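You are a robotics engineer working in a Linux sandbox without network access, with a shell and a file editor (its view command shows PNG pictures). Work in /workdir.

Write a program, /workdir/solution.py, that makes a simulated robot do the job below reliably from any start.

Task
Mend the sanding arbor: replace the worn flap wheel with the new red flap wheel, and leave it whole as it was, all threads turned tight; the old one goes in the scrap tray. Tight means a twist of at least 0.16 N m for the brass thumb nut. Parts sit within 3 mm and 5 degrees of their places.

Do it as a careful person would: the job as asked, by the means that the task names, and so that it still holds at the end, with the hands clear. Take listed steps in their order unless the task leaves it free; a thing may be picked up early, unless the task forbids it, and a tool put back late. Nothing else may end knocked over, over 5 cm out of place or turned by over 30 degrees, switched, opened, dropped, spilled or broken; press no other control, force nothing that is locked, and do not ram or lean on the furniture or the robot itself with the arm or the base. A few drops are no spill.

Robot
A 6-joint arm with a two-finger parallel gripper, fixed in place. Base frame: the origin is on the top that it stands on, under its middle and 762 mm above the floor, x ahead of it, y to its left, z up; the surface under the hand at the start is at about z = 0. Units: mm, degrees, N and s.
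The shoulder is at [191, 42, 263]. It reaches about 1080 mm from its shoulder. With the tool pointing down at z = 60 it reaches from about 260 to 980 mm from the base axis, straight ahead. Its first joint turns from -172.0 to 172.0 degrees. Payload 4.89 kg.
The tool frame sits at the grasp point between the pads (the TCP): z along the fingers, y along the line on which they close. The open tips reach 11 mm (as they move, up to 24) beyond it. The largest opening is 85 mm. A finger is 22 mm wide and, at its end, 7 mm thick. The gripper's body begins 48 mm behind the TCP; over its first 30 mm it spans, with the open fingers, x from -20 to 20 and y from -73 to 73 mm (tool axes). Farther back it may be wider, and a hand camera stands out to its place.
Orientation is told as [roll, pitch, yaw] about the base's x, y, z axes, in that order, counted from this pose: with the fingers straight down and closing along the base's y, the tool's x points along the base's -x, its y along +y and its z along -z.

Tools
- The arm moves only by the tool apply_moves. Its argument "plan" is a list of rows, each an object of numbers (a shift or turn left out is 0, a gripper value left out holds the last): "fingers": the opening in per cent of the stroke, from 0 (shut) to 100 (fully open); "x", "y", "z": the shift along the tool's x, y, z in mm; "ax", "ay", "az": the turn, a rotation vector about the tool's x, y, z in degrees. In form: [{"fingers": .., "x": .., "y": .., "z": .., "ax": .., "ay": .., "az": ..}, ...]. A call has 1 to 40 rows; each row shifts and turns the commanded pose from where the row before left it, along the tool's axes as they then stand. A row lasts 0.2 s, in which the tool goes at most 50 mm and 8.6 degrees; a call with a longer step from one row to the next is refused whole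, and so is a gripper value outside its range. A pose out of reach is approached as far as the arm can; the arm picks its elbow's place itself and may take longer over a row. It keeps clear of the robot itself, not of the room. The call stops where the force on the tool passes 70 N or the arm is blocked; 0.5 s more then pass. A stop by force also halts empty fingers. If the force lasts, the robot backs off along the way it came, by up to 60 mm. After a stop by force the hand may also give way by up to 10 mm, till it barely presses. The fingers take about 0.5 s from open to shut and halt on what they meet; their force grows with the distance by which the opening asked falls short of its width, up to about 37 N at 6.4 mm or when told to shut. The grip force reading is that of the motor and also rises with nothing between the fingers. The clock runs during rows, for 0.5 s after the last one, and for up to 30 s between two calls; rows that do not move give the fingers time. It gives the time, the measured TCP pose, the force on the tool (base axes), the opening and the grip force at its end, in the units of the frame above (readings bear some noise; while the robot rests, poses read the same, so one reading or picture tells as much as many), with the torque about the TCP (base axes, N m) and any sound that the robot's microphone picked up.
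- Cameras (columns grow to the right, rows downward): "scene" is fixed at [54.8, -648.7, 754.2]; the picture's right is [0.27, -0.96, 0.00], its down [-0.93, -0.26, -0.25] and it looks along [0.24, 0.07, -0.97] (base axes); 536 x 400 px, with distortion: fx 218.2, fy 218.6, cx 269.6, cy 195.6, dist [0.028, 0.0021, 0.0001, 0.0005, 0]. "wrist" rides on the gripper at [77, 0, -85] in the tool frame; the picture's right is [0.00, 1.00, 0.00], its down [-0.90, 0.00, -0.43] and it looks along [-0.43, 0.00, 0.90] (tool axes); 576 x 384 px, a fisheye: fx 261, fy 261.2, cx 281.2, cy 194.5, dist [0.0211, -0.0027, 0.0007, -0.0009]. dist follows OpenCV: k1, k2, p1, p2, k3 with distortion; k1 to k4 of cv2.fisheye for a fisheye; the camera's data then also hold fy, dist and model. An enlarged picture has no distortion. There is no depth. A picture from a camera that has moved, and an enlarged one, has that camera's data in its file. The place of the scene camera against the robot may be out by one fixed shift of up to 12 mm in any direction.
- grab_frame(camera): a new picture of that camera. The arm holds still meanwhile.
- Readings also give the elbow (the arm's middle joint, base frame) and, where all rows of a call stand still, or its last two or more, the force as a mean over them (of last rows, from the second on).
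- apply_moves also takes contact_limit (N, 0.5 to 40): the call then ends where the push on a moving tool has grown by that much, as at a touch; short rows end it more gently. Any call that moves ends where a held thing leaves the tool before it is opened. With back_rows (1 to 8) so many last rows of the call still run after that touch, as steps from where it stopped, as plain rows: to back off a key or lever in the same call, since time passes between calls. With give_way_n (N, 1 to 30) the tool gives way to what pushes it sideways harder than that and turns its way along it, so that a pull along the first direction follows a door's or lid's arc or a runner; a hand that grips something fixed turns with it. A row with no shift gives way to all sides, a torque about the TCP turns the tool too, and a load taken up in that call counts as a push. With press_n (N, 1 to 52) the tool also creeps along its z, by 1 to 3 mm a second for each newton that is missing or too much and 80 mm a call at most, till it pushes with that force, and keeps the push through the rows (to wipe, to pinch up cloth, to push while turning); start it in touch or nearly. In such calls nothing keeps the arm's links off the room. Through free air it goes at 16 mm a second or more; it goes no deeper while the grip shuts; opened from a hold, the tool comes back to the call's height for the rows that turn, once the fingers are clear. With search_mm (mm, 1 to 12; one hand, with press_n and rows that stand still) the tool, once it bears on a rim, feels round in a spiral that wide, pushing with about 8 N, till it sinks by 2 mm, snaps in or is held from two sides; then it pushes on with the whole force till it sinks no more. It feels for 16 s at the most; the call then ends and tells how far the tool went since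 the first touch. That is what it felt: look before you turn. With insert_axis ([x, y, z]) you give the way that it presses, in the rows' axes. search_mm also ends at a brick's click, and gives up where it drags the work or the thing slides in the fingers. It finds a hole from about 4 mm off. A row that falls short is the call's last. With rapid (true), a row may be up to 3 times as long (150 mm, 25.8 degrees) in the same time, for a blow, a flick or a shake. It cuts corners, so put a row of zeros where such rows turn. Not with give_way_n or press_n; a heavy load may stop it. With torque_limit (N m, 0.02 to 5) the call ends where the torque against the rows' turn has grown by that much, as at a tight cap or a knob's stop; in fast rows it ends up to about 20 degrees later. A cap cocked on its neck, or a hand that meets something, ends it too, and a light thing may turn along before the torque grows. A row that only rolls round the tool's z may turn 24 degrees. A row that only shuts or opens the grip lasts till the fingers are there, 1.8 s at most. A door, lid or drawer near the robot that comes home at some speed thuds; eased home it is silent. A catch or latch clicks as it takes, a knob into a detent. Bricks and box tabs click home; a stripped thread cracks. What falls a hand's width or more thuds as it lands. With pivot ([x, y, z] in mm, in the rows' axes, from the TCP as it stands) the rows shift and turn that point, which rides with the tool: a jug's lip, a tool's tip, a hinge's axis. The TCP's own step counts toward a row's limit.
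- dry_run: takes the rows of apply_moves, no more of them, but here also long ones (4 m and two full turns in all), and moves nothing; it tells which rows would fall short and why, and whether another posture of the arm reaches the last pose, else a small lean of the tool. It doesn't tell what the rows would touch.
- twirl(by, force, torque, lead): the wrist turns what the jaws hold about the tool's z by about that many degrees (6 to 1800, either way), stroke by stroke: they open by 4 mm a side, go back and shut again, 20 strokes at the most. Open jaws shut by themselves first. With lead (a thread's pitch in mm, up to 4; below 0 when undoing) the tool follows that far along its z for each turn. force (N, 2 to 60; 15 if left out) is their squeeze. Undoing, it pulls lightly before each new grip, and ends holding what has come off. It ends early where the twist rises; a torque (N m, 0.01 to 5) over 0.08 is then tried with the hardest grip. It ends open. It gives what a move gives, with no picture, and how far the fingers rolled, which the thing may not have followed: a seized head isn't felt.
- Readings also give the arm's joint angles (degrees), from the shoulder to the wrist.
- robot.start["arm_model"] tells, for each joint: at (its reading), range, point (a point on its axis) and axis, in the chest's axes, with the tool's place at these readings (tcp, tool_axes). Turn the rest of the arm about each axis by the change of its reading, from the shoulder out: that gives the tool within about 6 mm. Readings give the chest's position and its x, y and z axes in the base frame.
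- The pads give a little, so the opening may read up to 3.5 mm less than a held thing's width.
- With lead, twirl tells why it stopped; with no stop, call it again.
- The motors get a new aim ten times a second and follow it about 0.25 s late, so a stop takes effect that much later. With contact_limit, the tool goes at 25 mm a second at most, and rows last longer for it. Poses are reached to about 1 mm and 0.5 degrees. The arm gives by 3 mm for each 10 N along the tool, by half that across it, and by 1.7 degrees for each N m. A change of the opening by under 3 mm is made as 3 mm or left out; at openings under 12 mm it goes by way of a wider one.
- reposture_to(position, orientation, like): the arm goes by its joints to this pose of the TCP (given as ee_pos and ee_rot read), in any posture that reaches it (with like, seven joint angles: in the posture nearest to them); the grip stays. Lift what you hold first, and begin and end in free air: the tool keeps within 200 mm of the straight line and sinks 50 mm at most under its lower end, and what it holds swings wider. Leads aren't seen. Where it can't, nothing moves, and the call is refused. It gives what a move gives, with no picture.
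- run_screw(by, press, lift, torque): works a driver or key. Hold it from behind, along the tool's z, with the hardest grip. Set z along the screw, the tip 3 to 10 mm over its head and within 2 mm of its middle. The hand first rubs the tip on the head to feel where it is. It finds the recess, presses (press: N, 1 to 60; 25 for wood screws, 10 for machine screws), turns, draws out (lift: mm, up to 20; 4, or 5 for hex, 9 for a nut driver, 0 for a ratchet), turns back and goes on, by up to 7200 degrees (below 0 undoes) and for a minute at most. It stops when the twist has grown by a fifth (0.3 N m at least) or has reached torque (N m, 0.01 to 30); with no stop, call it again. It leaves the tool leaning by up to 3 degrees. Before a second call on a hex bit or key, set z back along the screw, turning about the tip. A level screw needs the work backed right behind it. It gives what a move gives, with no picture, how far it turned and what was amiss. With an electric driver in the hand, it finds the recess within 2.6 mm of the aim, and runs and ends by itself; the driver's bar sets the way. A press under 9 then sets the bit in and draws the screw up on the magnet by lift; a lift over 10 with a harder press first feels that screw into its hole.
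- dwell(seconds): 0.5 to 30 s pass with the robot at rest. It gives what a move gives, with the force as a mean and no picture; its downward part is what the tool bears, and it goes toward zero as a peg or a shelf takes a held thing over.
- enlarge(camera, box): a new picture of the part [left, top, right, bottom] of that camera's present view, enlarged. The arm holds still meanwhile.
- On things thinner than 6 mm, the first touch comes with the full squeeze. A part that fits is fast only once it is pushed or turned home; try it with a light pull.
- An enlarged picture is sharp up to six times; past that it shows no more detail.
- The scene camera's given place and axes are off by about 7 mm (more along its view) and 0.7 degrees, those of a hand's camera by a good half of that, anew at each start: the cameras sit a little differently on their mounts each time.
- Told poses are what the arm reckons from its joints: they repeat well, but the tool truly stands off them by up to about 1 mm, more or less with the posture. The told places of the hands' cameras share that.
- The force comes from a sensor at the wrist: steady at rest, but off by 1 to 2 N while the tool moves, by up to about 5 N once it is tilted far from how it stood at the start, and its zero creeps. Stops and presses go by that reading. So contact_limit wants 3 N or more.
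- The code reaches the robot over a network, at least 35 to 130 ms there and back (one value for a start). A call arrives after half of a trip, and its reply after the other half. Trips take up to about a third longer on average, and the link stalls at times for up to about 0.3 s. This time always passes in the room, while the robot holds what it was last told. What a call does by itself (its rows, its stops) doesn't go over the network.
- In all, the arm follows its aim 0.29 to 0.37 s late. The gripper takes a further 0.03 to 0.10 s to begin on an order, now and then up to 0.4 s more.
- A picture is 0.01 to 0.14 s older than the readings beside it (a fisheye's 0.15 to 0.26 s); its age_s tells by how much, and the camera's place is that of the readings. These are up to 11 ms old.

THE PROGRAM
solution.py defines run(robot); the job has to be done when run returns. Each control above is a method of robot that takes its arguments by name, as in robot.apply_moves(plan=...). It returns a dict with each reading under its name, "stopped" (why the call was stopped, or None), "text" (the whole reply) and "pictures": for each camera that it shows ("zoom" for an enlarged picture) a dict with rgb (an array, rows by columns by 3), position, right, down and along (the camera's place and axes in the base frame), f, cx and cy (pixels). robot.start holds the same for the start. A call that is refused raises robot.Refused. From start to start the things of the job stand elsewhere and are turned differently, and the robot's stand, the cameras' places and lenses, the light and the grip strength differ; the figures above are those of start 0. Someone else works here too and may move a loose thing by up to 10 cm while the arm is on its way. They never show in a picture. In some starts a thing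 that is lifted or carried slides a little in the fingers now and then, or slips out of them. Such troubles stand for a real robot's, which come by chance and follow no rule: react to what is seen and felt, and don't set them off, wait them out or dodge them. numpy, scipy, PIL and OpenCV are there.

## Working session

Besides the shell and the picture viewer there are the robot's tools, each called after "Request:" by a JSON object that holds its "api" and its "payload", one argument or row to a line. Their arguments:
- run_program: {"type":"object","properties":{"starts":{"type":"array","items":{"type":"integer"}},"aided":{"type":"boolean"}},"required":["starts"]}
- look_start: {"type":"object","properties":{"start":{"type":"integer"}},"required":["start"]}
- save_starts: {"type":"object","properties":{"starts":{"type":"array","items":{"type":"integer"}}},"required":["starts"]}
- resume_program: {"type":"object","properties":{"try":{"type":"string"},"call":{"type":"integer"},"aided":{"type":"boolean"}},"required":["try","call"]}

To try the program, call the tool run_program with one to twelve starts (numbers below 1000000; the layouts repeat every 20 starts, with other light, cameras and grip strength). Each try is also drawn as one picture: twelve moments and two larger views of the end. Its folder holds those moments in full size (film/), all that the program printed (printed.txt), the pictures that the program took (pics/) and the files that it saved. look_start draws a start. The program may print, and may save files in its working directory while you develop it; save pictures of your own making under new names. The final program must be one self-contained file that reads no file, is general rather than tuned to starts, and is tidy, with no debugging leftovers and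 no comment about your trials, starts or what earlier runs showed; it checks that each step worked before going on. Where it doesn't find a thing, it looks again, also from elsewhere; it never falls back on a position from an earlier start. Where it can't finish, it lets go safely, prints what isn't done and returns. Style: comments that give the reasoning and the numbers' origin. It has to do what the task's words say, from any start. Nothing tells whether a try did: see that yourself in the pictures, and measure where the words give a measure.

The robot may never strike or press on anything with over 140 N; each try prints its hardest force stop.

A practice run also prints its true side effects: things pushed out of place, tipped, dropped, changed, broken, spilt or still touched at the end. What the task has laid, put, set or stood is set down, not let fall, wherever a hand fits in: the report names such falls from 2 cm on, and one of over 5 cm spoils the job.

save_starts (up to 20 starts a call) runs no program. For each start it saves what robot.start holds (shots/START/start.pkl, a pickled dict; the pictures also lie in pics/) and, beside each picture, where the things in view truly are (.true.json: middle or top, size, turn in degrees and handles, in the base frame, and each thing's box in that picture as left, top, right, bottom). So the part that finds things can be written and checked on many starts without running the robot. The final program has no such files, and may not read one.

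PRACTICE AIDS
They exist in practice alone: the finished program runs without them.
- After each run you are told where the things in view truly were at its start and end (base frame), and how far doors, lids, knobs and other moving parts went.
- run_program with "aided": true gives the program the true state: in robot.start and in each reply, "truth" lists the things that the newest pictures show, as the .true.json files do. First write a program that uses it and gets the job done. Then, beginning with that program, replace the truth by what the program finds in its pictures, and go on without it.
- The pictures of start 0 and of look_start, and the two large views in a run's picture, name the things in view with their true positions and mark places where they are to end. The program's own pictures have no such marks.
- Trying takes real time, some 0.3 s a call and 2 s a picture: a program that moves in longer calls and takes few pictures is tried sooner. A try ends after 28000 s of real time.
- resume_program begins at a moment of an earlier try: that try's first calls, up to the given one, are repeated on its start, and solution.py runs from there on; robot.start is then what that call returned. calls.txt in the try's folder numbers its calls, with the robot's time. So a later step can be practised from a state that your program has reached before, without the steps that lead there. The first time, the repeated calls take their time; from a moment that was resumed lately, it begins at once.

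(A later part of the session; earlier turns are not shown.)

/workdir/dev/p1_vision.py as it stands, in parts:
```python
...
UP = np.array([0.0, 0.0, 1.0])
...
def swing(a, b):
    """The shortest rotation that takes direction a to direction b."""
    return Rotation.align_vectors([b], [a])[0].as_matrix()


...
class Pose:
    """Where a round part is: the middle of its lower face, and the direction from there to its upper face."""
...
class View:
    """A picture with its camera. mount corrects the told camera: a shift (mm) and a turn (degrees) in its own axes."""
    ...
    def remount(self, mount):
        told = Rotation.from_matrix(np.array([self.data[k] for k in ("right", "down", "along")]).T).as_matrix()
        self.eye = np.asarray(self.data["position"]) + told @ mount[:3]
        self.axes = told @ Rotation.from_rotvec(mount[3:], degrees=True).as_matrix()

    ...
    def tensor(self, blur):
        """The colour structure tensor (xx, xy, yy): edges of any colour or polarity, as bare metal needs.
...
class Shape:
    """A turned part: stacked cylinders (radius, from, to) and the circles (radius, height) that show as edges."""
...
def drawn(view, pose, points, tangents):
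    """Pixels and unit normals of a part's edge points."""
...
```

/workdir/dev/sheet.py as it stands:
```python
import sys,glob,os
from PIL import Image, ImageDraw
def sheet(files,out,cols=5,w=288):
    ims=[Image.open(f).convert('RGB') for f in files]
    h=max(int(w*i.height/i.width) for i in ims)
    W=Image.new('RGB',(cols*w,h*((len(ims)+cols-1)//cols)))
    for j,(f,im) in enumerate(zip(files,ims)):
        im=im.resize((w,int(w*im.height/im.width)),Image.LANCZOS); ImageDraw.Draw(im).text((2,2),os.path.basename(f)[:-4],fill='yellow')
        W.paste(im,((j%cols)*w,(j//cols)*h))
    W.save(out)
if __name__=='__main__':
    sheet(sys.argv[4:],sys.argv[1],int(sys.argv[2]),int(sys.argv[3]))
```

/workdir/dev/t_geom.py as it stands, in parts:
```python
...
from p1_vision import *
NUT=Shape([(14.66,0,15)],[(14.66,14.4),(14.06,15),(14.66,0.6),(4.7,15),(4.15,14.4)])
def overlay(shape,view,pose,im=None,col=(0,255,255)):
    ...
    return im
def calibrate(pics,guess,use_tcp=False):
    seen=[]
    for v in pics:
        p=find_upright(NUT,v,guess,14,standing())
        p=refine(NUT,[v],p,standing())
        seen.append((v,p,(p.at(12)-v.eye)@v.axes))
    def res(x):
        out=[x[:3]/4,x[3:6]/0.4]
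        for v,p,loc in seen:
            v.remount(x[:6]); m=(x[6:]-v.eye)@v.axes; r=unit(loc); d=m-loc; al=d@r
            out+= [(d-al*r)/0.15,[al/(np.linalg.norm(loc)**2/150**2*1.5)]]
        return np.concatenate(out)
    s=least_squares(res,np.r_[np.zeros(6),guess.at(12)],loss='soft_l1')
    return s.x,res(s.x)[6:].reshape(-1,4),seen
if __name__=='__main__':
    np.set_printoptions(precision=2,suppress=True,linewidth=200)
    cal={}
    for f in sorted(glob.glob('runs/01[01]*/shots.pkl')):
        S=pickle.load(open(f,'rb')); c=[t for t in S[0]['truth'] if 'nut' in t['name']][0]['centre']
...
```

View /tmp/a.png

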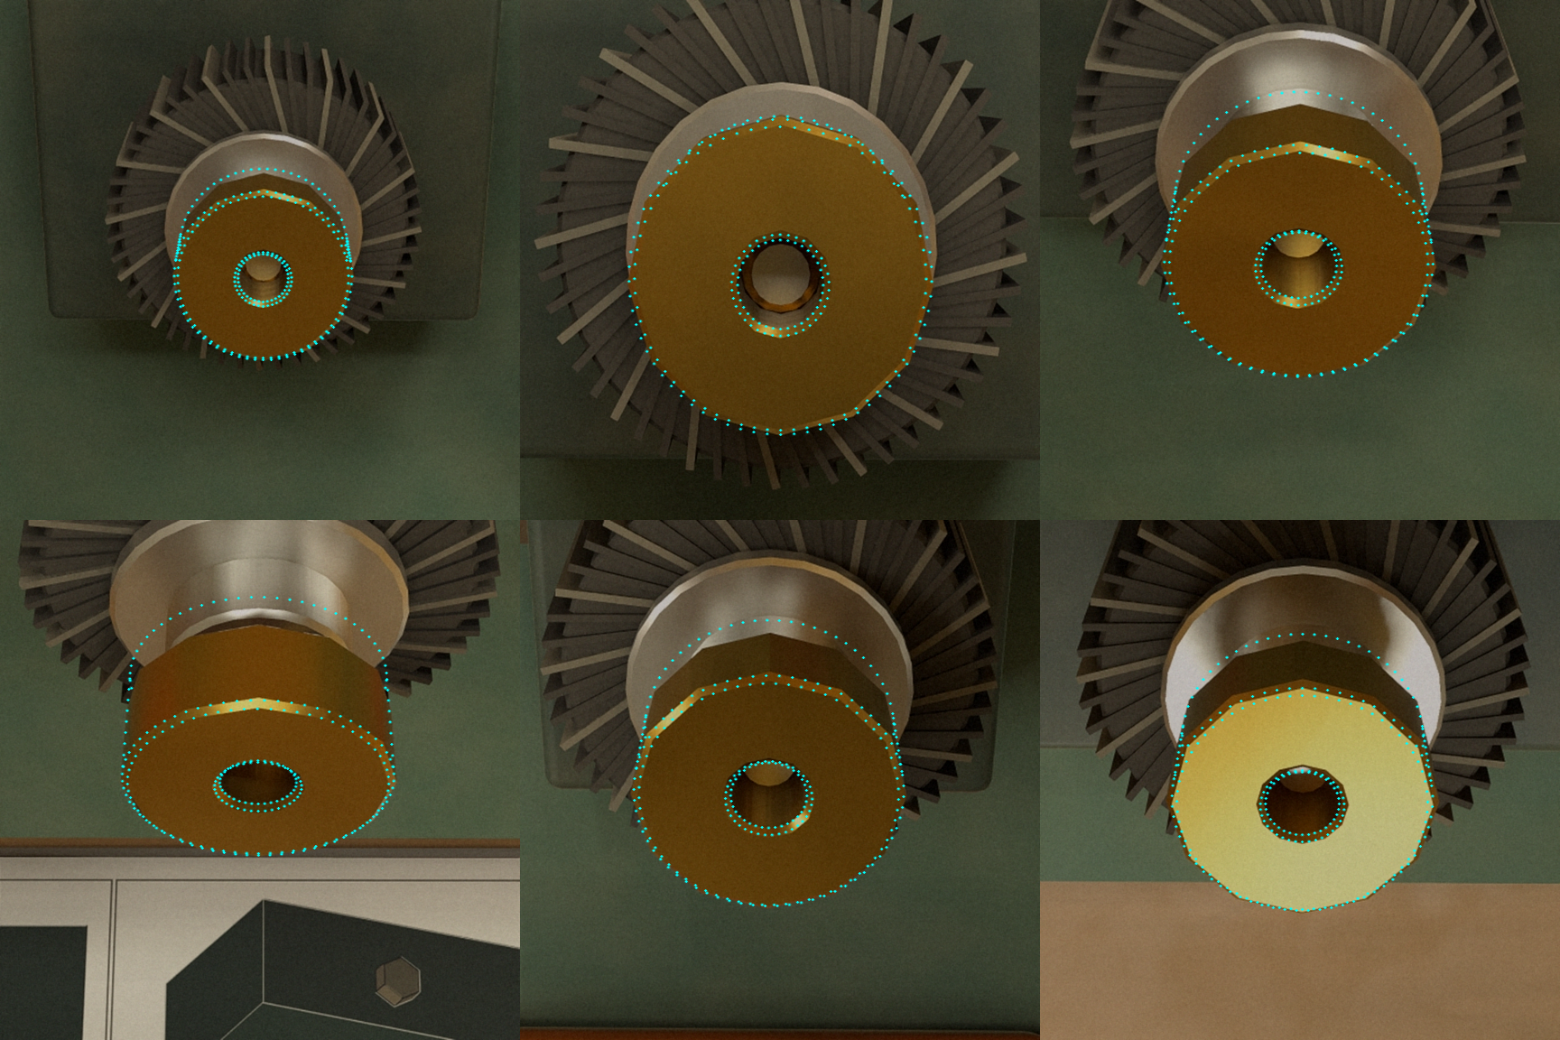

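```bash
cd /workdir && cat > dev/t_prof.py <<'E'
import sys,pickle,glob; sys.path.insert(0,'dev')
from p1_vision import *
import t_geom
from t_geom import *
def profile(items,rs,zs,near_only=True):
    # items: (view, pose). Mean oriented edge support of circles (r,z), near half and all round
    out=np.zeros((2,len(zs),len(rs)));n=0
    a=np.linspace(0,2*np.pi,72,endpoint=False)
    for v,pose in items:
        fr=swing(UP,pose.axis); eye=(v.eye-pose.foot)@fr
        near=np.cos(a-np.arctan2(eye[1],eye[0]))>0.2
        Rr,Zz,A=np.meshgrid(rs,zs,a,indexing='xy')
        P=np.stack([Rr*np.cos(A),Rr*np.sin(A),Zz],-1).reshape(-1,3); T=np.stack([-np.sin(A),np.cos(A),0*A],-1).reshape(-1,3)
        px,nn=drawn(v,pose,P,T)
        xx,xy,yy=(map_coordinates(t,[px[:,1],px[:,0]],order=1,mode='constant') for t in v.tensor(0.8))
        nx,ny=nn.T
        s=np.clip(2*(nx*nx*xx+2*nx*ny*xy+ny*ny*yy)-xx-yy,0,None)**0.5
        s=np.minimum(s,25).reshape(len(zs),len(rs),-1)
        out[0]+=s[...,near].mean(-1); out[1]+=s.mean(-1); n+=1
        v.tensors={}
    return out/n
def show(out,rs,zs,name):
    import matplotlib; matplotlib.use('Agg'); import matplotlib.pyplot as plt
    f,ax=plt.subplots(1,2,figsize=(15,10))
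    for a,o in zip(ax,out):
        a.imshow(o,origin='lower',extent=[rs[0],rs[-1],zs[0],zs[-1]],cmap='magma'); a.minorticks_on(); a.grid(alpha=.25)
    plt.tight_layout(); plt.savefig(name,dpi=100)
if __name__=='__main__':
    np.set_printoptions(precision=2,suppress=True,linewidth=200)
    t_geom.NUT=Shape([(14.66,3.5,15)],[(14.66,14.3),(13.96,15),(4.8,15),(4.15,14.3)])
    items=[];cal={}
    for f in sorted(glob.glob('runs/01[01]*/shots.pkl')):
        S=pickle.load(open(f,'rb')); c=[t for t in S[0]['truth'] if 'nut' in t['name']][0]['centre']
        V=[View(s['pic'],hand=(s['p'],s['R'],s['w'])) for s in S if s['tag']=='cal']
        x,r,seen=calibrate(V,Pose([c[0],c[1],118]))
        print(f[9:16],x[:6],x[6:]-[c[0],c[1],130],'lat',np.linalg.norm(r[:,:3],axis=1)*.15,'rng',r[:,3],'sc %.2f'%min(p.score for _,p,_ in seen))
        for v,p,_ in seen[1:6]:
            v.remount(np.zeros(6)); v.tensors={}; items.append((v,p))
    rs=np.arange(2,32,.1); zs=np.arange(-20,18,.1)
    show(profile(items[::3],rs[::1],zs[::2]),rs,zs,'/tmp/a.png')
E
python -c "import matplotlib" ; time python dev/t_prof.py
```

```text
start1/ [ 2.18  1.59 -6.72 -0.03  0.3  -0.1 ] [-0.2  -0.41 -1.9 ] lat [0.1  0.03 0.26 0.05 0.1  0.15 0.08] rng [ 0.17  1.44 -0.6  -0.15 -0.29 -0.96 -0.44] sc 0.62
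start2/ [-1.6  -1.04  0.9  -0.04  0.1  -0.02] [-0.78  0.08 -2.86] lat [0.02 0.05 0.04 0.04 0.02 0.04 0.03] rng [ 0.41  1.4  -0.27  0.05  0.33  0.2  -0.07] sc 0.62
start3/ [-3.28 -4.57 -8.05  0.08  0.04 -0.08] [ 0.43  0.04 -2.61] lat [0.06 0.05 0.09 0.19 0.09 0.28 0.09] rng [ 0.39  2.33  0.03  0.09  0.12 -0.45 -0.03] sc 0.61
start5/ [ 1.09 -1.2   3.79  0.77 -0.26  0.19] [ 0.17  0.54 -2.69] lat [0.11 0.08 0.17 0.09 0.05 0.09 0.06] rng [ 0.62  1.8   0.14  0.66  0.61  0.25 -0.03] sc 0.61
start10 [-0.14 -0.98 -4.86  0.13  0.25 -0.38] [-0.6   0.73 -1.98] lat [0.07 0.08 0.12 0.02 0.21 0.32 0.09] rng [ 0.35  1.58 -0.05  0.36  0.37 -0.17 -0.06] sc 0.65
start11 [ 1.68  0.41 -5.9  -0.13 -0.32  0.14] [-0.44  0.06 -2.7 ] lat [0.14 0.06 0.16 0.33 0.15 0.11 0.15] rng [ 0.41  1.75 -0.19  0.06  0.33 -0.34 -0.24] sc 0.59
start12 [ 0.6  -2.85  6.07  0.17 -0.25 -0.12] [-0.02 -0.22 -1.66] lat [0.1  0.02 0.12 0.07 0.13 0.05 0.09] rng [ 0.26  1.66 -0.05  0.06  0.1  -0.16 -0.16] sc 0.62
start13 [ 2.8   1.61  1.51 -0.29 -0.3  -0.1 ] [ 0.21 -0.08 -1.1 ] lat [0.11 0.02 0.13 0.02 0.1  0.13 0.07] rng [ 0.36  1.71 -0.42  0.07  0.12 -0.4  -0.3 ] sc 0.63
start14 [ 1.18  0.72  8.79  0.45 -0.28 -0.11] [-0.18 -0.29 -1.79] lat [0.04 0.02 0.15 0.18 0.19 0.11 0.09] rng [ 0.47  1.91 -0.23  0.43  0.4  -0.47 -0.21] sc 0.54
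start16 [ 3.09  0.11  1.84 -0.45 -0.26  0.19] [ 0.13 -0.41 -2.23] lat [0.03 0.07 0.08 0.06 0.12 0.12 0.04] rng [ 0.5   1.84 -0.05 -0.02  0.53 -0.22 -0.2 ] sc 0.58
start18 [ 2.49 -1.89  0.61  0.11 -0.24 -0.12] [ 0.42 -0.36 -2.42] lat [0.02 0.01 0.05 0.07 0.12 0.08 0.05] rng [ 0.21  1.88 -0.33  0.25  0.04 -0.72 -0.2 ] sc 0.56
start4/ [ 0.64 -2.8  -1.15 -0.26 -0.15  0.08] [ 0.27  0.24 -1.79] lat [0.06 0.04 0.02 0.07 0.11 0.13 0.05] rng [ 0.36  1.78 -0.34 -0.08  0.12 -0.3  -0.15] sc 0.63
start6/ [-0.78  3.    4.89 -0.26 -0.15  0.27] [ 0.18 -0.6  -1.35] lat [0.01 0.05 0.09 0.02 0.03 0.02 0.01] rng [ 0.26  2.19 -0.28  0.26  0.18 -0.24 -0.16] sc 0.62
start7/ [ 1.56  2.33 -4.53 -0.19  0.04  0.34] [ 0.45 -0.   -1.37] lat [0.14 0.05 0.12 0.18 0.13 0.21 0.12] rng [ 0.32  2.1  -0.37  0.05  0.38 -0.4  -0.25] sc 0.61
start8/ [ 1.72  0.53  0.82 -0.11 -0.11 -0.36] [ 0.32 -0.7  -1.65] lat [0.1  0.02 0.04 0.04 0.24 0.09 0.1 ] rng [ 0.26  1.23 -0.33  0.03  0.11 -0.76 -0.29] sc 0.59
start9/ [ 0.13 -2.21  2.56  0.19  0.02  0.11] [-1.21  0.17 -1.66] lat [0.14 0.03 0.01 0.06 0.07 0.12 0.14] rng [ 0.45  1.53 -0.06  0.09  0.28 -0.12 -0.26] sc 0.50Traceback (most recent call last):
  File "<string>", line 1, in <module>
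    import matplotlib
ModuleNotFoundError: No module named 'matplotlib'
Traceback (most recent call last):
  File "/workdir/dev/t_prof.py", line 40, in <module>
    show(profile(items[::3],rs[::1],zs[::2]),rs,zs,'/tmp/a.png')
    ~~~~^^^^^^^^^^^^^^^^^^^^^^^^^^^^^^^^^^^^^^^^^^^^^^^^^^^^^^^^
  File "/workdir/dev/t_prof.py", line 23, in show
    import matplotlib; matplotlib.use('Agg'); import matplotlib.pyplot as plt
    ^^^^^^^^^^^^^^^^^
ModuleNotFoundError: No module named 'matplotlib'

real	0m54.584s
user	1m0.293s
sys	0m5.521s
```

```bash
cd /workdir && python - <<'E'
import re
s=open('dev/t_prof.py').read()
a=s.index('def show'); b=s.index("if __name__")
s=s[:a]+'''def show(out,rs,zs,name,k=24):
    ims=[]
    for o in out:
        W=int((rs[-1]-rs[0])*k);H=int((zs[-1]-zs[0])*k)
        im=cv2.applyColorMap(cv2.resize((255*o[::-1]/o.max()).astype(np.uint8),(W,H),interpolation=cv2.INTER_CUBIC),cv2.COLORMAP_MAGMA)
        for r in range(int(np.ceil(rs[0])),int(rs[-1])+1):
            x=int((r-rs[0])*k); cv2.line(im,(x,H-(14 if r%5==0 else 6)),(x,H),(255,255,255))
            if r%5==0: im[::4,min(x,W-1)]=200; cv2.putText(im,str(r),(x+2,H-16),0,.45,(255,255,255))
        for z in range(int(np.ceil(zs[0])),int(zs[-1])+1):
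            y=int((zs[-1]-z)*k); cv2.line(im,(0,y),(14 if z%5==0 else 6,y),(255,255,255))
            if z%5==0: im[min(y,H-1),::4]=200; cv2.putText(im,str(z),(16,y-2),0,.45,(255,255,255))
        ims.append(im)
        from scipy.ndimage import maximum_filter
        pk=np.argwhere((o==maximum_filter(o,5))&(o>0.3*o.max()))
        print([(round(float(rs[j]),1),round(float(zs[i]),1),round(float(o[i,j]),1)) for i,j in sorted(pk,key=lambda t:-o[t[0],t[1]])[:16]])
    cv2.imwrite(name,np.hstack(ims))
'''+s[b:]
s=s.replace("print(f[9:16],x[:6]","0 and print(f[9:16],x[:6]").replace("rs[::1],zs[::2]),rs,zs","rs,zs),rs,zs").replace("np.arange(-20,18,.1)","np.arange(-20,18,.2)").replace("glob.glob('runs/01[01]*/shots.pkl'))","glob.glob('runs/01[01]*/shots.pkl'))[::2]").replace("items[::3]","items")
open('dev/t_prof.py','w').write(s)
E
time python dev/t_prof.py; grep -h LOOK runs/007_start0/log.txt | cut -c1-220 | head -40
```

```text
[(4.2, 14.2, 20.0), (4.9, 14.8, 17.7), (17.8, -10.4, 17.5), (14.6, 4.6, 16.3), (17.5, -8.6, 15.6), (17.8, -13.0, 15.5), (14.6, 14.2, 15.2), (14.1, 15.2, 13.8), (3.3, 11.8, 13.5), (13.3, 13.2, 10.0), (15.3, 16.0, 9.4), (13.8, 12.2, 9.3), (2.0, 9.6, 9.0), (3.4, -7.2, 8.6), (2.9, -8.4, 8.5), (4.4, -6.2, 7.9)]
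[(4.2, 14.2, 19.6), (4.9, 15.0, 15.8), (14.6, 14.2, 15.5), (14.1, 15.0, 14.3), (17.9, -10.2, 12.4), (2.9, 7.8, 11.9), (17.5, -8.6, 10.7), (17.9, -12.6, 9.2), (2.0, 9.4, 8.7), (4.3, 16.2, 8.6), (14.6, 4.6, 8.6), (3.9, 16.8, 8.2), (3.3, 11.8, 7.9), (2.6, 10.4, 7.7), (3.9, 5.8, 7.3), (3.2, 17.8, 6.5)]
  LOOK over nut [145, -720, 125] -90 0 | fl [145, -720, 111] -90 0 | old [145, -720, 89] -90 0 | red [235, -500, 27] 171 0
  LOOK nut up nut [145, -720, 157] -150 0 | fl [145, -720, 111] -90 0 | old [145, -720, 89] -90 0 | red [235, -500, 27] 171 0
  LOOK carried nut [255, -820, 156] -150 0 | fl [145, -720, 111] -90 0 | old [145, -720, 89] -90 0 | red [235, -500, 27] 171 0
  LOOK low nut [255, -820, 27] -150 0 | fl [145, -720, 111] -90 0 | old [145, -720, 89] -90 0 | red [235, -500, 27] 171 0
  LOOK put nut [254, -820, 20] -150 0 | fl [145, -720, 111] -90 0 | old [145, -720, 89] -90 0 | red [235, -500, 27] 171 0
  LOOK flange nut [254, -820, 20] -150 0 | fl [145, -720, 111] -90 0 | old [145, -720, 89] -90 0 | red [235, -500, 27] 171 0
  LOOK flange gripped nut [254, -820, 20] -150 0 | fl [145, -720, 111] -90 0 | old [145, -720, 89] -90 0 | red [235, -500, 27] 171 0
  LOOK flange up nut [254, -820, 20] -150 0 | fl [144, -720, 152] -90 0 | old [145, -720, 89] -90 0 | red [235, -500, 27] 171 0
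  LOOK carried nut [254, -820, 20] -150 0 | fl [254, -751, 151] -90 0 | old [145, -720, 89] -90 0 | red [235, -500, 27] 171 0
  LOOK low nut [254, -820, 20] -150 0 | fl [254, -750, 26] -90 0 | old [145, -720, 89] -90 0 | red [235, -500, 27] 171 0
  LOOK put nut [254, -820, 20] -150 0 | fl [254, -750, 19] -90 0 | old [145, -720, 89] -90 0 | red [235, -500, 27] 171 0
  LOOK old nut [254, -820, 20] -150 0 | fl [254, -750, 19] -90 0 | old [145, -720, 89] -90 0 | red [235, -500, 27] 171 0
  LOOK old gripped nut [254, -820, 20] -150 0 | fl [254, -750, 19] -90 0 | old [145, -720, 89] -90 0 | red [235, -500, 27] 171 0
  LOOK old up nut [254, -820, 20] -150 0 | fl [254, -750, 19] -90 0 | old [146, -719, 160] -90 0 | red [235, -500, 27] 171 0
  LOOK carried nut [254, -820, 20] -150 0 | fl [254, -750, 19] -90 0 | old [146, -908, 160] -90 0 | red [235, -500, 27] 171 0
  LOOK low nut [254, -820, 20] -150 0 | fl [254, -750, 19] -90 0 | old [145, -908, 39] -90 0 | red [235, -500, 27] 171 0
  LOOK put nut [254, -820, 20] -150 0 | fl [254, -750, 19] -90 0 | old [145, -909, 31] -90 0 | red [235, -500, 27] 171 0
  LOOK spindle nut [254, -820, 20] -150 0 | fl [254, -750, 19] -90 0 | old [145, -909, 31] -90 0 | red [235, -500, 27] 171 0
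  LOOK spindle nut [254, -820, 20] -150 0 | fl [254, -750, 19] -90 0 | old [145, -909, 31] -90 0 | red [235, -500, 27] 171 0
  LOOK x nut [254, -820, 20] -150 0 | fl [254, -750, 19] -90 0 | old [145, -909, 31] -90 0 | red [235, -500, 27] 171 0
  LOOK red nut [254, -820, 20] -150 0 | fl [254, -750, 19] -90 0 | old [145, -909, 31] -90 0 | red [235, -500, 27] 171 0
  LOOK red gripped nut [254, -820, 20] -150 0 | fl [254, -750, 19] -90 0 | old [145, -909, 31] -90 0 | red [235, -500, 27] 171 0
  LOOK lifted nut [254, -820, 20] -150 0 | fl [254, -750, 19] -90 0 | old [145, -909, 31] -90 0 | red [235, -500, 165] 171 0
  LOOK above nut [254, -820, 20] -150 0 | fl [254, -750, 19] -90 0 | old [145, -909, 31] -90 0 | red [145, -720, 144] 171 0
  LOOK in nut [254, -820, 20] -150 0 | fl [254, -750, 19] -90 0 | old [145, -909, 31] -90 0 | red [144, -720, 89] 171 0
  LOOK fitted nut [254, -820, 20] -150 0 | fl [254, -750, 19] -90 0 | old [145, -909, 31] -90 0 | red [144, -720, 89] 171 0
  LOOK flange nut [254, -820, 20] -150 0 | fl [254, -750, 19] -90 0 | old [145, -909, 31] -90 0 | red [144, -720, 89] 171 0
  LOOK fl gripped nut [254, -820, 20] -150 0 | fl [254, -750, 19] -90 0 | old [145, -909, 31] -90 0 | red [144, -720, 89] 171 0
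  LOOK lifted nut [254, -820, 20] -150 0 | fl [254, -750, 157] -90 0 | old [145, -909, 31] -90 0 | red [144, -720, 89] 171 0
  LOOK above nut [254, -820, 20] -150 0 | fl [144, -720, 136] -90 0 | old [145, -909, 31] -90 0 | red [144, -720, 89] 171 0
  LOOK in nut [254, -820, 20] -150 0 | fl [144, -720, 116] -90 1 | old [145, -909, 31] -90 0 | red [144, -720, 89] 171 0
  LOOK searched nut [254, -820, 20] -150 0 | fl [145, -719, 111] -90 0 | old [145, -909, 31] -90 0 | red [144, -720, 89] 171 0
  LOOK fitted nut [254, -820, 20] -150 0 | fl [145, -719, 111] -90 0 | old [145, -909, 31] -90 0 | red [144, -720, 89] 171 0
  LOOK nut nut [254, -820, 20] -150 0 | fl [145, -719, 111] -90 0 | old [145, -909, 31] -90 0 | red [144, -720, 89] 171 0
  LOOK nut gripped nut [254, -820, 20] -150 2 | fl [145, -719, 111] -90 0 | old [145, -909, 31] -90 0 | red [144, -720, 89] 171 0
  LOOK lifted nut [254, -819, 158] -150 2 | fl [145, -719, 111] -90 0 | old [145, -909, 31] -90 0 | red [144, -720, 89] 171 0
  LOOK above nut [145, -720, 139] -150 2 | fl [145, -719, 111] -90 0 | old [145, -909, 31] -90 0 | red [144, -720, 89] 171 0
  LOOK in nut [145, -719, 132] -151 0 | fl [145, -720, 111] -90 0 | old [145, -909, 31] -90 0 | red [145, -720, 89] 171 0
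  LOOK twirl nut [145, -719, 131] -151 0 | fl [145, -720, 111] -90 0 | old [145, -909, 31] -90 0 | red [145, -720, 89] 171 0
  LOOK twirl nut [145, -719, 130] -151 0 | fl [145, -720, 111] -90 0 | old [145, -909, 31] -90 0 | red [145, -720, 89] 171 0
real	1m0.375s
user	1m9.301s
sys	0m7.242s
```

View /tmp/a.png

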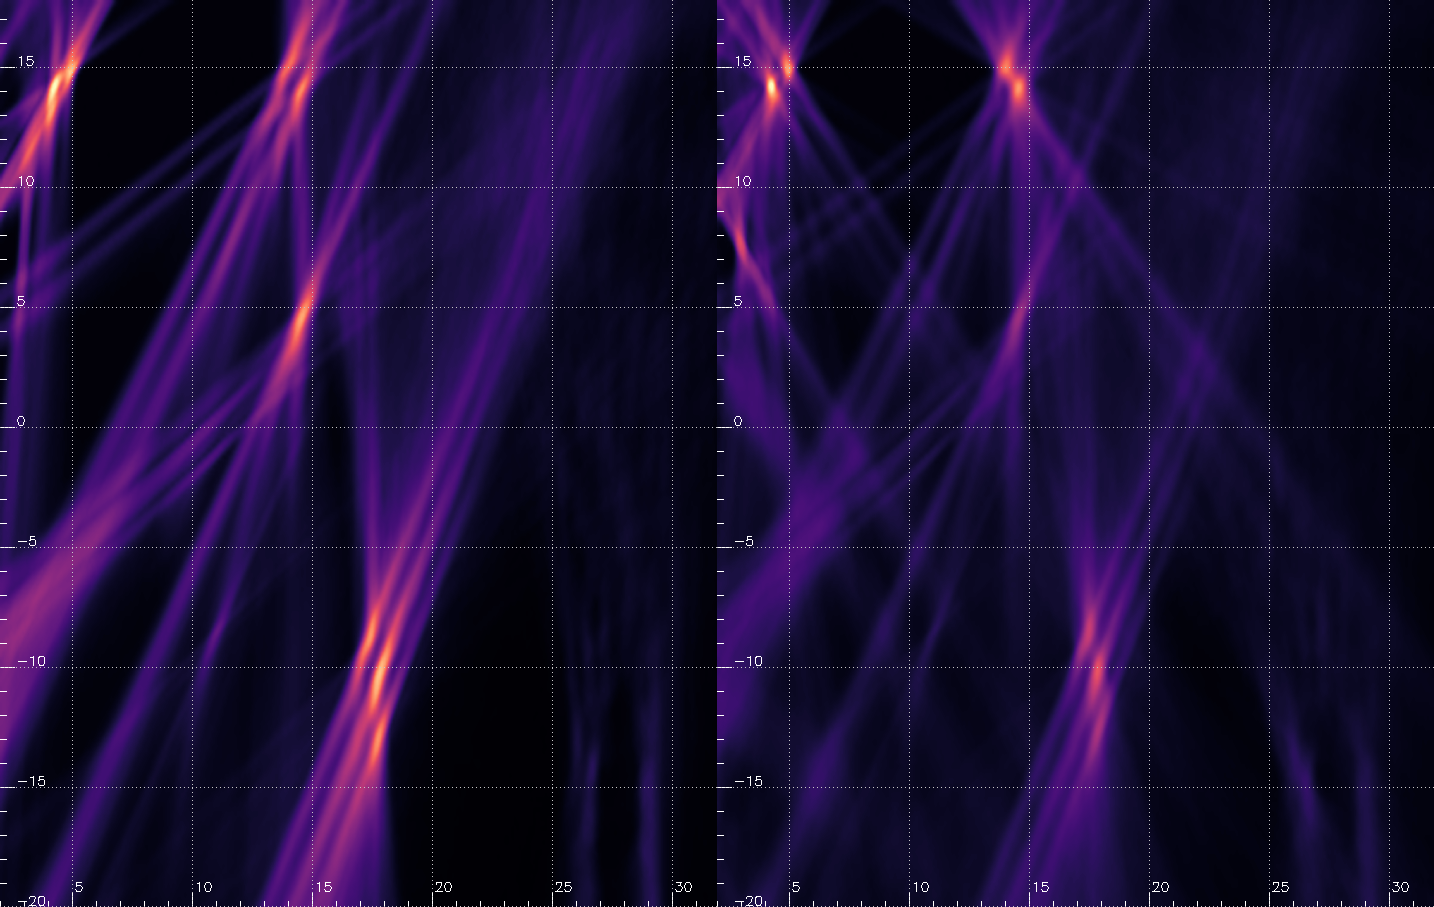

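```bash
cd /workdir && cd runs/007_start0/pics && python ../../../dev/sheet.py /tmp/a.png 4 390 018_zoom.png 032_zoom.png 037_zoom.png 041_zoom.png 055_zoom.png 078_zoom.png 087_zoom.png 101_zoom.png 113_zoom.png 126_zoom.png 141_zoom.png 149_zoom.png; cd /workdir; python - <<'E'
import json,glob,collections
c=collections.Counter()
for f in glob.glob('shots/*/pics/*.true.json'):
    for t in json.load(open(f))['things']:
        if 'foot_top_z' in t and t['name'][:3] in('red','bra','cla','wor','blu'): c[t['name'],tuple(t['foot_top_z'])]+=1
print(c)
E
```

```text
Counter({('clamping flange', (104.0, 117.0)): 40, ('brass thumb nut', (118.0, 133.0)): 40, ('worn flap wheel', (74.0, 104.0)): 40, ('red flap wheel', (12.0, 42.0)): 38, ('blue flap wheel', (12.0, 42.0)): 36, ('red flap wheel', (-3.0, 53.0)): 2})
```

View /tmp/a.png

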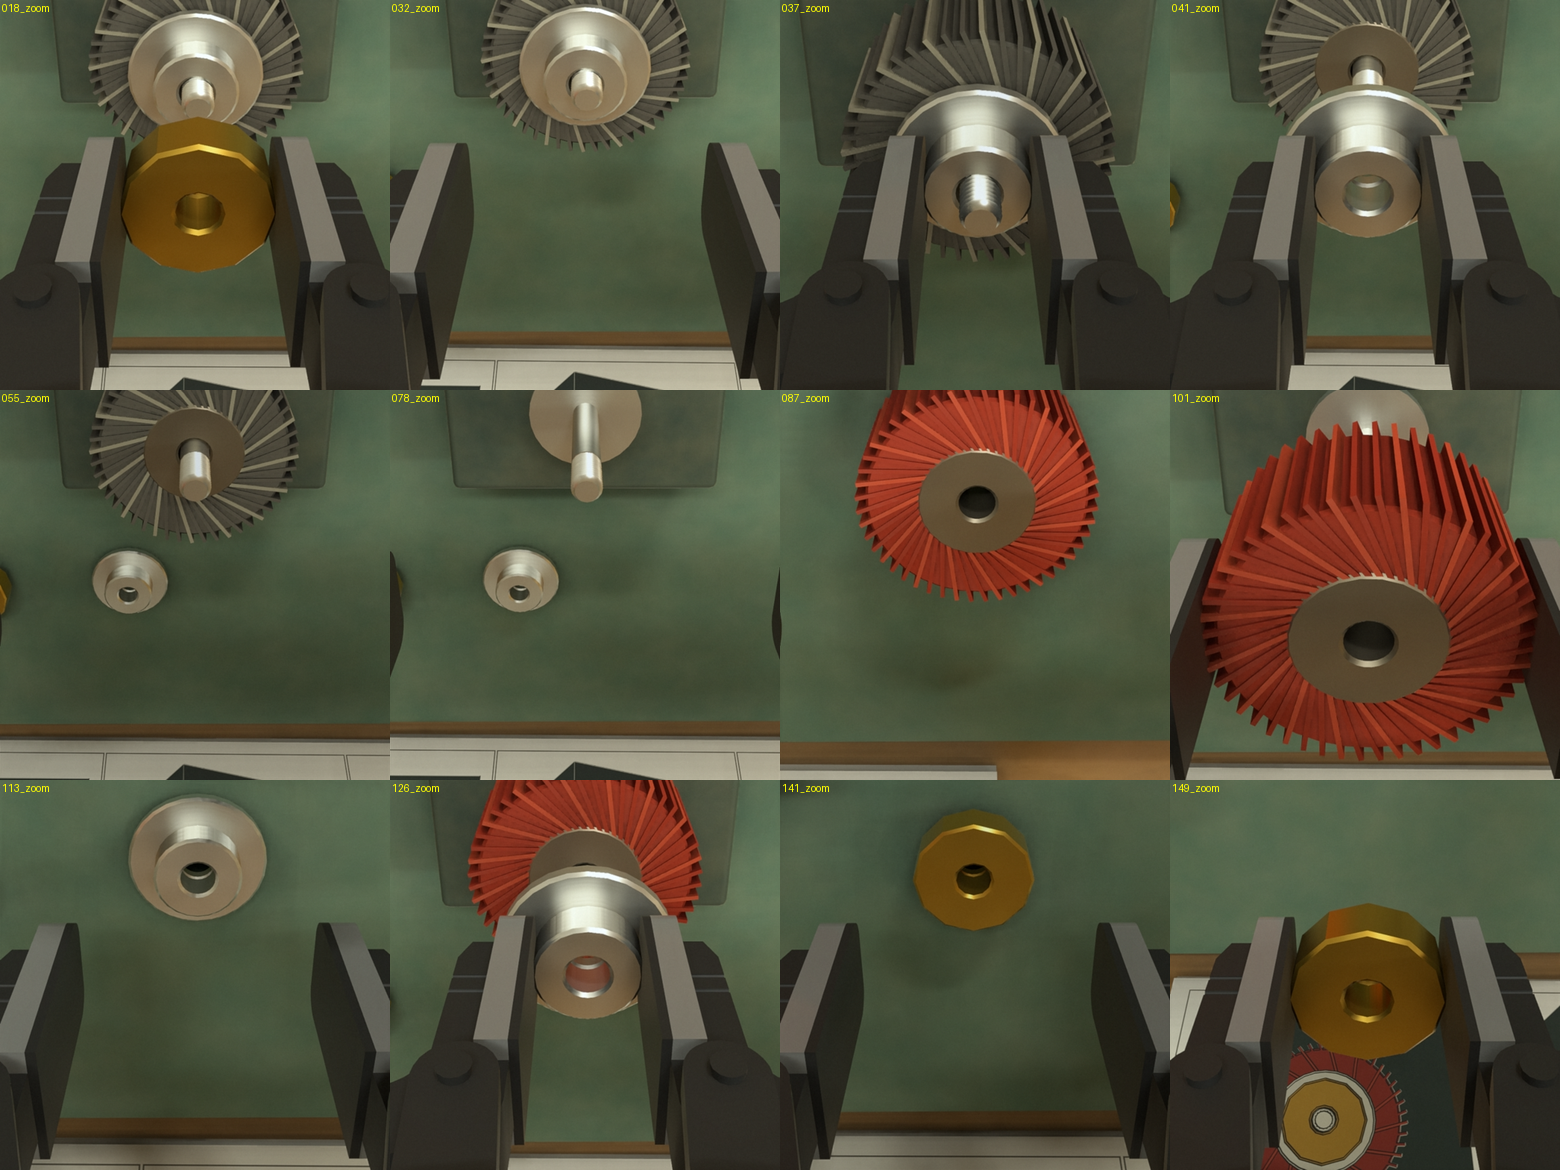

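```bash
cd /workdir && python - <<'E'
s=open('dev/t_geom.py').read()
s=s.replace("NUT=Shape([(14.66,0,15)],[(14.66,14.4),(14.06,15),(14.66,0.6),(4.7,15),(4.15,14.4)])","NUT=Shape([(14.62,4.3,15),(11,0,4.3)],[(14.62,14.2),(14.0,15),(14.62,4.7),(4.9,15),(4.2,14.2)])")
s=s.replace("def calibrate(pics,guess,use_tcp=False):","def calibrate(pics,guess,zs=100):").replace("out=[x[:3]/4,x[3:6]/0.4]","out=[x[:3]/4,x[3:6]/0.4,[(x[8]-129.6)/zs]]").replace("res(s.x)[6:]","res(s.x)[7:]")
s=s.replace("x,r,seen=calibrate(V,Pose([c[0],c[1],118]))","x,r,seen=calibrate(V,Pose([c[0],c[1],118]),float(sys.argv[1]))").replace("[c[0],c[1],130]","[c[0],c[1],129.6]")
open('dev/t_geom.py','w').write(s)
E
python dev/t_geom.py 100 | cut -c1-175; echo; python dev/t_geom.py 0.3| cut -c1-175
```

```text
start1/ [ 1.75  3.58 -2.92  0.52  0.42 -0.28] [-0.23 -0.43 -1.11] lat [0.17 0.17 0.19 0.09 0.16 0.19 0.08] rng [-0.86  8.19 -3.07 -2.67 -2.74 -3.33 -1.56] sc 0.50
start2/ [-1.61 -1.1   0.86 -0.05  0.11 -0.02] [-0.77  0.08 -2.49] lat [0.01 0.04 0.05 0.04 0.02 0.03 0.02] rng [ 0.4   1.54 -0.23 -0.1   0.36  0.05 -0.16] sc 0.61
start3/ [-2.83 -1.85 -3.69  0.79 -0.07  0.09] [ 0.4   0.01 -1.71] lat [0.02 0.13 0.15 0.19 0.11 0.21 0.05] rng [-0.81  9.54 -2.87 -2.91 -2.79 -3.33 -1.31] sc 0.43
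start5/ [ 1.09 -1.32  3.79  0.76 -0.26  0.17] [ 0.18  0.54 -2.39] lat [0.14 0.06 0.16 0.08 0.05 0.09 0.08] rng [ 0.58  1.64  0.07  0.33  0.54  0.09 -0.16] sc 0.60
start10 [-0.12 -1.02 -4.97  0.12  0.24 -0.37] [-0.59  0.73 -1.6 ] lat [0.06 0.08 0.12 0.02 0.24 0.31 0.08] rng [ 0.37  1.24  0.01  0.24  0.49 -0.18 -0.09] sc 0.64
start11 [ 1.34  2.52 -2.6   0.43 -0.23  0.04] [-0.51  0.05 -1.73] lat [0.07 0.13 0.29 0.37 0.05 0.07 0.09] rng [-0.53  9.78 -2.45 -2.25 -1.92 -2.66 -1.28] sc 0.48
start12 [ 0.58 -2.91  6.05  0.15 -0.25 -0.13] [-0.01 -0.23 -1.31] lat [0.1  0.01 0.13 0.07 0.12 0.05 0.08] rng [ 0.3   1.42 -0.07 -0.12  0.15 -0.28 -0.23] sc 0.62
start13 [ 2.81  1.6   1.56 -0.29 -0.3  -0.11] [ 0.22 -0.09 -0.73] lat [0.12 0.02 0.12 0.03 0.09 0.15 0.08] rng [ 0.44  1.8  -0.41  0.01  0.22 -0.51 -0.35] sc 0.64
start14 [ 1.2   0.67  8.84  0.46 -0.29 -0.1 ] [-0.17 -0.29 -1.48] lat [0.03 0.01 0.13 0.18 0.19 0.1  0.07] rng [ 0.41  1.81 -0.26  0.21  0.37 -0.48 -0.3 ] sc 0.55
start16 [ 3.13  0.07  1.88 -0.45 -0.28  0.18] [ 0.15 -0.41 -1.9 ] lat [0.02 0.07 0.08 0.06 0.13 0.12 0.03] rng [ 0.59  2.04  0.09 -0.1   0.57 -0.26 -0.28] sc 0.58
start18 [ 2.49 -1.96  0.52  0.1  -0.24 -0.12] [ 0.41 -0.35 -2.09] lat [0.03 0.01 0.04 0.06 0.12 0.08 0.05] rng [ 0.32  1.33 -0.22  0.19  0.12 -0.68 -0.25] sc 0.55
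start4/ [ 0.65 -2.87 -1.18 -0.27 -0.15  0.07] [ 0.28  0.23 -1.44] lat [0.05 0.04 0.03 0.07 0.13 0.12 0.04] rng [ 0.44  1.55 -0.26 -0.08  0.18 -0.3  -0.19] sc 0.63
start6/ [-0.83  3.02  5.   -0.25 -0.14  0.26] [ 0.19 -0.6  -0.98] lat [0.02 0.04 0.1  0.   0.04 0.03 0.02] rng [ 0.33  2.42 -0.23  0.23  0.19 -0.41 -0.25] sc 0.62
start7/ [ 1.55  2.3  -4.45 -0.19  0.05  0.35] [ 0.46 -0.   -1.03] lat [0.14 0.06 0.14 0.18 0.12 0.21 0.12] rng [ 0.41  2.   -0.31  0.13  0.48 -0.41 -0.34] sc 0.61
start8/ [ 1.7   0.5   0.79 -0.12 -0.1  -0.37] [ 0.33 -0.71 -1.28] lat [0.11 0.03 0.03 0.04 0.22 0.1  0.11] rng [ 0.28  1.26 -0.31 -0.01  0.19 -0.72 -0.36] sc 0.58
start9/ [ 0.13 -2.32  2.62  0.17  0.02  0.12] [-1.2   0.17 -1.35] lat [0.14 0.02 0.03 0.06 0.04 0.12 0.13] rng [ 0.44  1.31 -0.04  0.04  0.24 -0.25 -0.37] sc 0.50

start1/ [ 1.72  4.04 -3.96  0.52  0.43 -0.27] [-0.26 -0.44 -0.2 ] lat [0.21 0.16 0.13 0.23 0.23 0.22 0.1 ] rng [-0.8   8.39 -2.96 -2.42 -2.62 -3.2  -1.49] sc 0.50
start2/ [-1.63 -0.06 -1.21 -0.03  0.11 -0.01] [-0.78  0.07 -0.28] lat [0.01 0.07 0.03 0.67 0.06 0.02 0.01] rng [ 0.42  1.61 -0.19  0.35  0.4   0.1  -0.14] sc 0.61
start3/ [-2.87 -0.98 -5.47  0.84 -0.06  0.1 ] [ 0.37  0.   -0.22] lat [0.04 0.12 0.32 0.38 0.23 0.09 0.04] rng [-0.69  9.99 -2.64 -2.44 -2.55 -3.08 -1.18] sc 0.43
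start5/ [ 1.06 -0.32  1.74  0.77 -0.25  0.18] [ 0.15  0.53 -0.25] lat [0.17 0.09 0.09 0.63 0.08 0.07 0.09] rng [ 0.61  1.76  0.14  0.81  0.62  0.17 -0.12] sc 0.60
start10 [-0.13 -0.22 -6.39  0.17  0.24 -0.37] [-0.59  0.73 -0.27] lat [0.06 0.11 0.05 0.3  0.35 0.2  0.08] rng [ 0.43  1.46  0.13  0.6   0.61 -0.06 -0.02] sc 0.64
start11 [ 1.31  3.3  -4.25  0.45 -0.22  0.04] [-0.56  0.03 -0.25] lat [0.08 0.12 0.43 0.52 0.08 0.   0.07] rng [-0.44 10.1  -2.28 -1.85 -1.73 -2.46 -1.19] sc 0.48
start12 [ 0.57 -2.36  4.95  0.17 -0.24 -0.14] [-0.03 -0.23 -0.18] lat [0.11 0.03 0.14 0.33 0.12 0.06 0.08] rng [ 0.32  1.52 -0.02  0.16  0.21 -0.22 -0.2 ] sc 0.62
start13 [ 2.79  1.92  0.96 -0.27 -0.29 -0.11] [ 0.21 -0.1  -0.16] lat [0.13 0.03 0.12 0.15 0.05 0.15 0.09] rng [ 0.46  1.89 -0.36  0.16  0.28 -0.46 -0.33] sc 0.64
start14 [ 1.18  1.32  7.54  0.48 -0.28 -0.1 ] [-0.19 -0.3  -0.21] lat [0.04 0.03 0.21 0.39 0.16 0.06 0.05] rng [ 0.45  1.98 -0.17  0.56  0.48 -0.36 -0.25] sc 0.55
start16 [ 3.13  0.9   0.31 -0.43 -0.28  0.18] [ 0.14 -0.42 -0.24] lat [0.01 0.1  0.08 0.49 0.16 0.09 0.03] rng [ 0.61  2.14  0.12  0.25  0.62 -0.22 -0.25] sc 0.58
start18 [ 2.49 -1.11 -1.23  0.11 -0.24 -0.13] [ 0.43 -0.36 -0.27] lat [0.03 0.04 0.11 0.53 0.12 0.05 0.04] rng [ 0.35  1.44 -0.16  0.6   0.2  -0.6  -0.22] sc 0.55
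start4/ [ 0.63 -2.25 -2.38 -0.25 -0.15  0.08] [ 0.27  0.23 -0.23] lat [0.04 0.07 0.03 0.33 0.18 0.09 0.03] rng [ 0.47  1.66 -0.2   0.2   0.24 -0.24 -0.16] sc 0.63
start6/ [-0.84  3.43  4.19 -0.24 -0.13  0.27] [ 0.18 -0.61 -0.19] lat [0.03 0.05 0.1  0.22 0.07 0.02 0.03] rng [ 0.36  2.52 -0.18  0.44  0.25 -0.34 -0.22] sc 0.62
start7/ [ 1.53  2.78 -5.36 -0.16  0.05  0.35] [ 0.45 -0.01 -0.21] lat [0.15 0.08 0.06 0.25 0.06 0.26 0.12] rng [ 0.46  2.16 -0.22  0.36  0.58 -0.31 -0.29] sc 0.61
start8/ [ 1.7   1.03 -0.29 -0.1  -0.1  -0.38] [ 0.31 -0.72 -0.22] lat [0.13 0.04 0.08 0.29 0.19 0.11 0.12] rng [ 0.32  1.38 -0.24  0.25  0.27 -0.64 -0.33] sc 0.58
start9/ [ 0.1  -1.75  1.51  0.19  0.02  0.12] [-1.22  0.16 -0.21] lat [0.13 0.05 0.06 0.33 0.03 0.15 0.12] rng [ 0.46  1.41  0.01  0.31  0.3  -0.19 -0.34] sc 0.50
```

```bash
cd /workdir && for s in 010_start2 011_start4 010_start3 011_start6; do echo == $s; sed -n '/redfar/,$p' runs/$s/log.txt | sed -e 's/| blu[^|]*//; s/| bra[^|]*//; s/bra[^|]*|//; s/| arb[^|]*//' | cut -c1-190; done
```

```text
== 010_start2
  LOOK redfar red f [356, -620, 27] 122 0 
go 30.4 [-0.1 -0.9 -0.2] [355.9, -620.9, 94.8] [0.0, 0.1, 0.0] F [-0.1, -0.1, 0.6] w 85.3 
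  LOOK red red f [356, -620, 27] 122 0 
go 33.8 [-0.2  0.1 -0.1] [355.8, -619.9, 42.9] [0.0, 0.1, 0.0] F [0.3, 0.0, 0.1] w 85.3 
  LOOK red low red f [356, -620, 27] 122 0 
grip 57.7 43.9 [0.3, 0.5, 2.6]
  LOOK red gripped red f [356, -620, 27] 123 0 
go 37.0 [-0.2  0.  -0.9] [355.8, -620.0, 69.1] [0.0, 0.1, 0.0] F [0.1, 0.2, -0.7] w 57.7 
  LOOK carry red f [356, -620, 52] 123 0 
go 38.2 [ -0.6   0.1 -13.4] [355.4, -619.9, 186.6] [-0.4, 0.0, -0.1] F [-0.6, 0.6, -0.3] w 0.0 stopped in row 3: the held thing left the tool; the commande
  LOOK carry red f [356, -620, 27] 132 0 
go 41.5 [0.1 0.  0. ] [355.5, -619.9, 186.6] [-0.3, 0.0, -0.1] F [0.3, 0.1, -0.6] w 85.3 
  LOOK dropped red f [356, -620, 27] 132 0 
== 011_start4
  LOOK redfar red f [316, -450, 27] 103 0 
go 29.5 [-0.2  0.  -0.1] [315.8, -450.0, 94.9] [0.0, -0.1, 0.1] F [-0.1, 0.3, 0.3] w 85.1 
  LOOK red red f [316, -450, 27] 103 0 
go 32.7 [-0.1 -0.4  0.3] [315.9, -450.4, 43.3] [0.0, -0.1, 0.1] F [-0.4, 0.3, 0.7] w 85.1 
  LOOK red low red f [316, -450, 27] 103 0 
grip 56.3 40.5 [-0.1, -0.4, 0.4]
  LOOK red gripped red f [316, -450, 27] 103 0 
go 35.9 [ 0.   0.2 -0.3] [316.0, -449.8, 69.7] [-0.2, 0.3, 0.1] F [-0.4, 0.0, -1.4] w 56.3 
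  LOOK carry red f [316, -450, 53] 103 1 
go 37.6 [-0.7  0.1  0. ] [315.3, -449.9, 200.0] [-0.2, -0.2, -0.4] F [0.3, 0.2, -0.4] w 56.3 
  LOOK carry red f [315, -450, 184] 102 0 
go 39.0 [46.8 84.4 -0.4] [241.8, -585.6, 199.6] [0.5, -0.3, 0.1] F [0.4, 0.3, 0.3] w 0.0 stopped in row 4: the held thing left the tool; the commande
  LOOK carry red f [282, -511, 27] 103 0 
go 42.2 [ 0.   0.  -0.1] [241.8, -585.6, 199.5] [0.4, -0.3, 0.1] F [0.1, 0.5, 0.4] w 85.1 
  LOOK dropped red f [282, -511, 27] 103 0 
== 010_start3
  LOOK redfar red f [298, -518, 27] -30 0 
go 30.1 [ 0.3 -0.7  0.8] [298.3, -518.7, 95.8] [0.0, 0.0, 0.0] F [-0.2, -0.4, 0.3] w 85.0 
  LOOK red red f [298, -518, 27] -30 0 
go 33.0 [ 0.5 -0.6  9.5] [298.5, -518.6, 52.5] [0.1, 0.0, 0.0] F [0.3, -1.7, 2.1] w 85.0 stopped in row 4: the force on the tool changed by as much a
  LOOK red low red f [337, -465, 27] -32 0 
go 35.1 [ 0.   1.3 -0.3] [298.5, -517.3, 202.2] [-0.1, 0.0, 0.0] F [0.2, -0.6, -0.2] w 85.0 
== 011_start6
  LOOK redfar red f [207, -554, 27] -88 0 
go 28.9 [ 0.3 -0.6 -0.2] [207.3, -554.6, 94.8] [0.1, 0.0, 0.1] F [0.6, -0.1, 0.3] w 85.3 
  LOOK red red f [207, -554, 27] -88 0 
go 32.2 [ 0.1 -0.7  0.3] [207.1, -554.7, 43.3] [0.1, 0.0, 0.1] F [0.2, -0.4, 0.3] w 85.3 
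  LOOK red low red f [207, -554, 27] -88 0 
grip 58.0 39.6 [0.1, 0.1, 0.2]
  LOOK red gripped red f [207, -554, 27] -88 0 
go 35.4 [-0.2 -0.1 -0.7] [206.8, -554.1, 69.3] [0.0, 0.0, 0.1] F [0.4, -0.1, -0.6] w 58.0 
  LOOK carry red f [207, -554, 53] -88 0 
go 37.2 [0.8 1.2 0.6] [207.8, -552.8, 200.6] [-0.2, 0.1, -0.4] F [0.3, -0.1, -1.1] w 58.0 
  LOOK carry red f [208, -553, 184] -88 0 
go 39.0 [-0.3 -0.8 -1.1] [194.7, -670.8, 198.9] [0.0, 0.2, 0.2] F [-0.1, 0.0, -0.6] w 58.0 
  LOOK carry red f [195, -670, 183] -88 0 
go 40.8 [0.4 0.  0.8] [315.4, -670.0, 200.8] [-0.1, -0.2, 0.1] F [-0.1, 0.1, -0.6] w 57.5 
  LOOK carry red f [315, -670, 184] -84 0 
go 42.6 [0.2 0.6 0.2] [195.2, -669.4, 200.2] [0.2, 0.0, 0.1] F [0.1, -0.4, -0.6] w 57.5 
  LOOK carry red f [195, -669, 184] -84 0 
go 44.4 [ 0.3 -0.2 -0.2] [207.3, -554.2, 199.8] [0.0, 0.1, -0.3] F [0.0, -0.5, -0.5] w 57.5 
  LOOK carry red f [207, -554, 183] -85 0 
go 46.3 [-0.5  0.2 -0.2] [206.5, -553.8, 49.8] [0.0, -0.1, 0.2] F [0.0, -0.4, -0.8] w 57.5 
  LOOK carry red f [207, -554, 33] -84 0 
go 48.2 [ 0.6 -0.5  8.6] [207.6, -554.5, 43.6] [0.0, -0.1, 0.2] F [0.1, -0.2, 0.4] w 57.5 stopped in row 6: the force on the tool changed by as much a
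grip 85.3 0.0 [0.1, -0.7, 0.0]
go 51.6 [ 0.2  0.2 -0.3] [207.2, -553.8, 199.7] [-0.1, -0.1, 0.2] F [0.6, -0.3, -0.2] w 85.3 
  LOOK end red f [208, -554, 27] -84 0 
```

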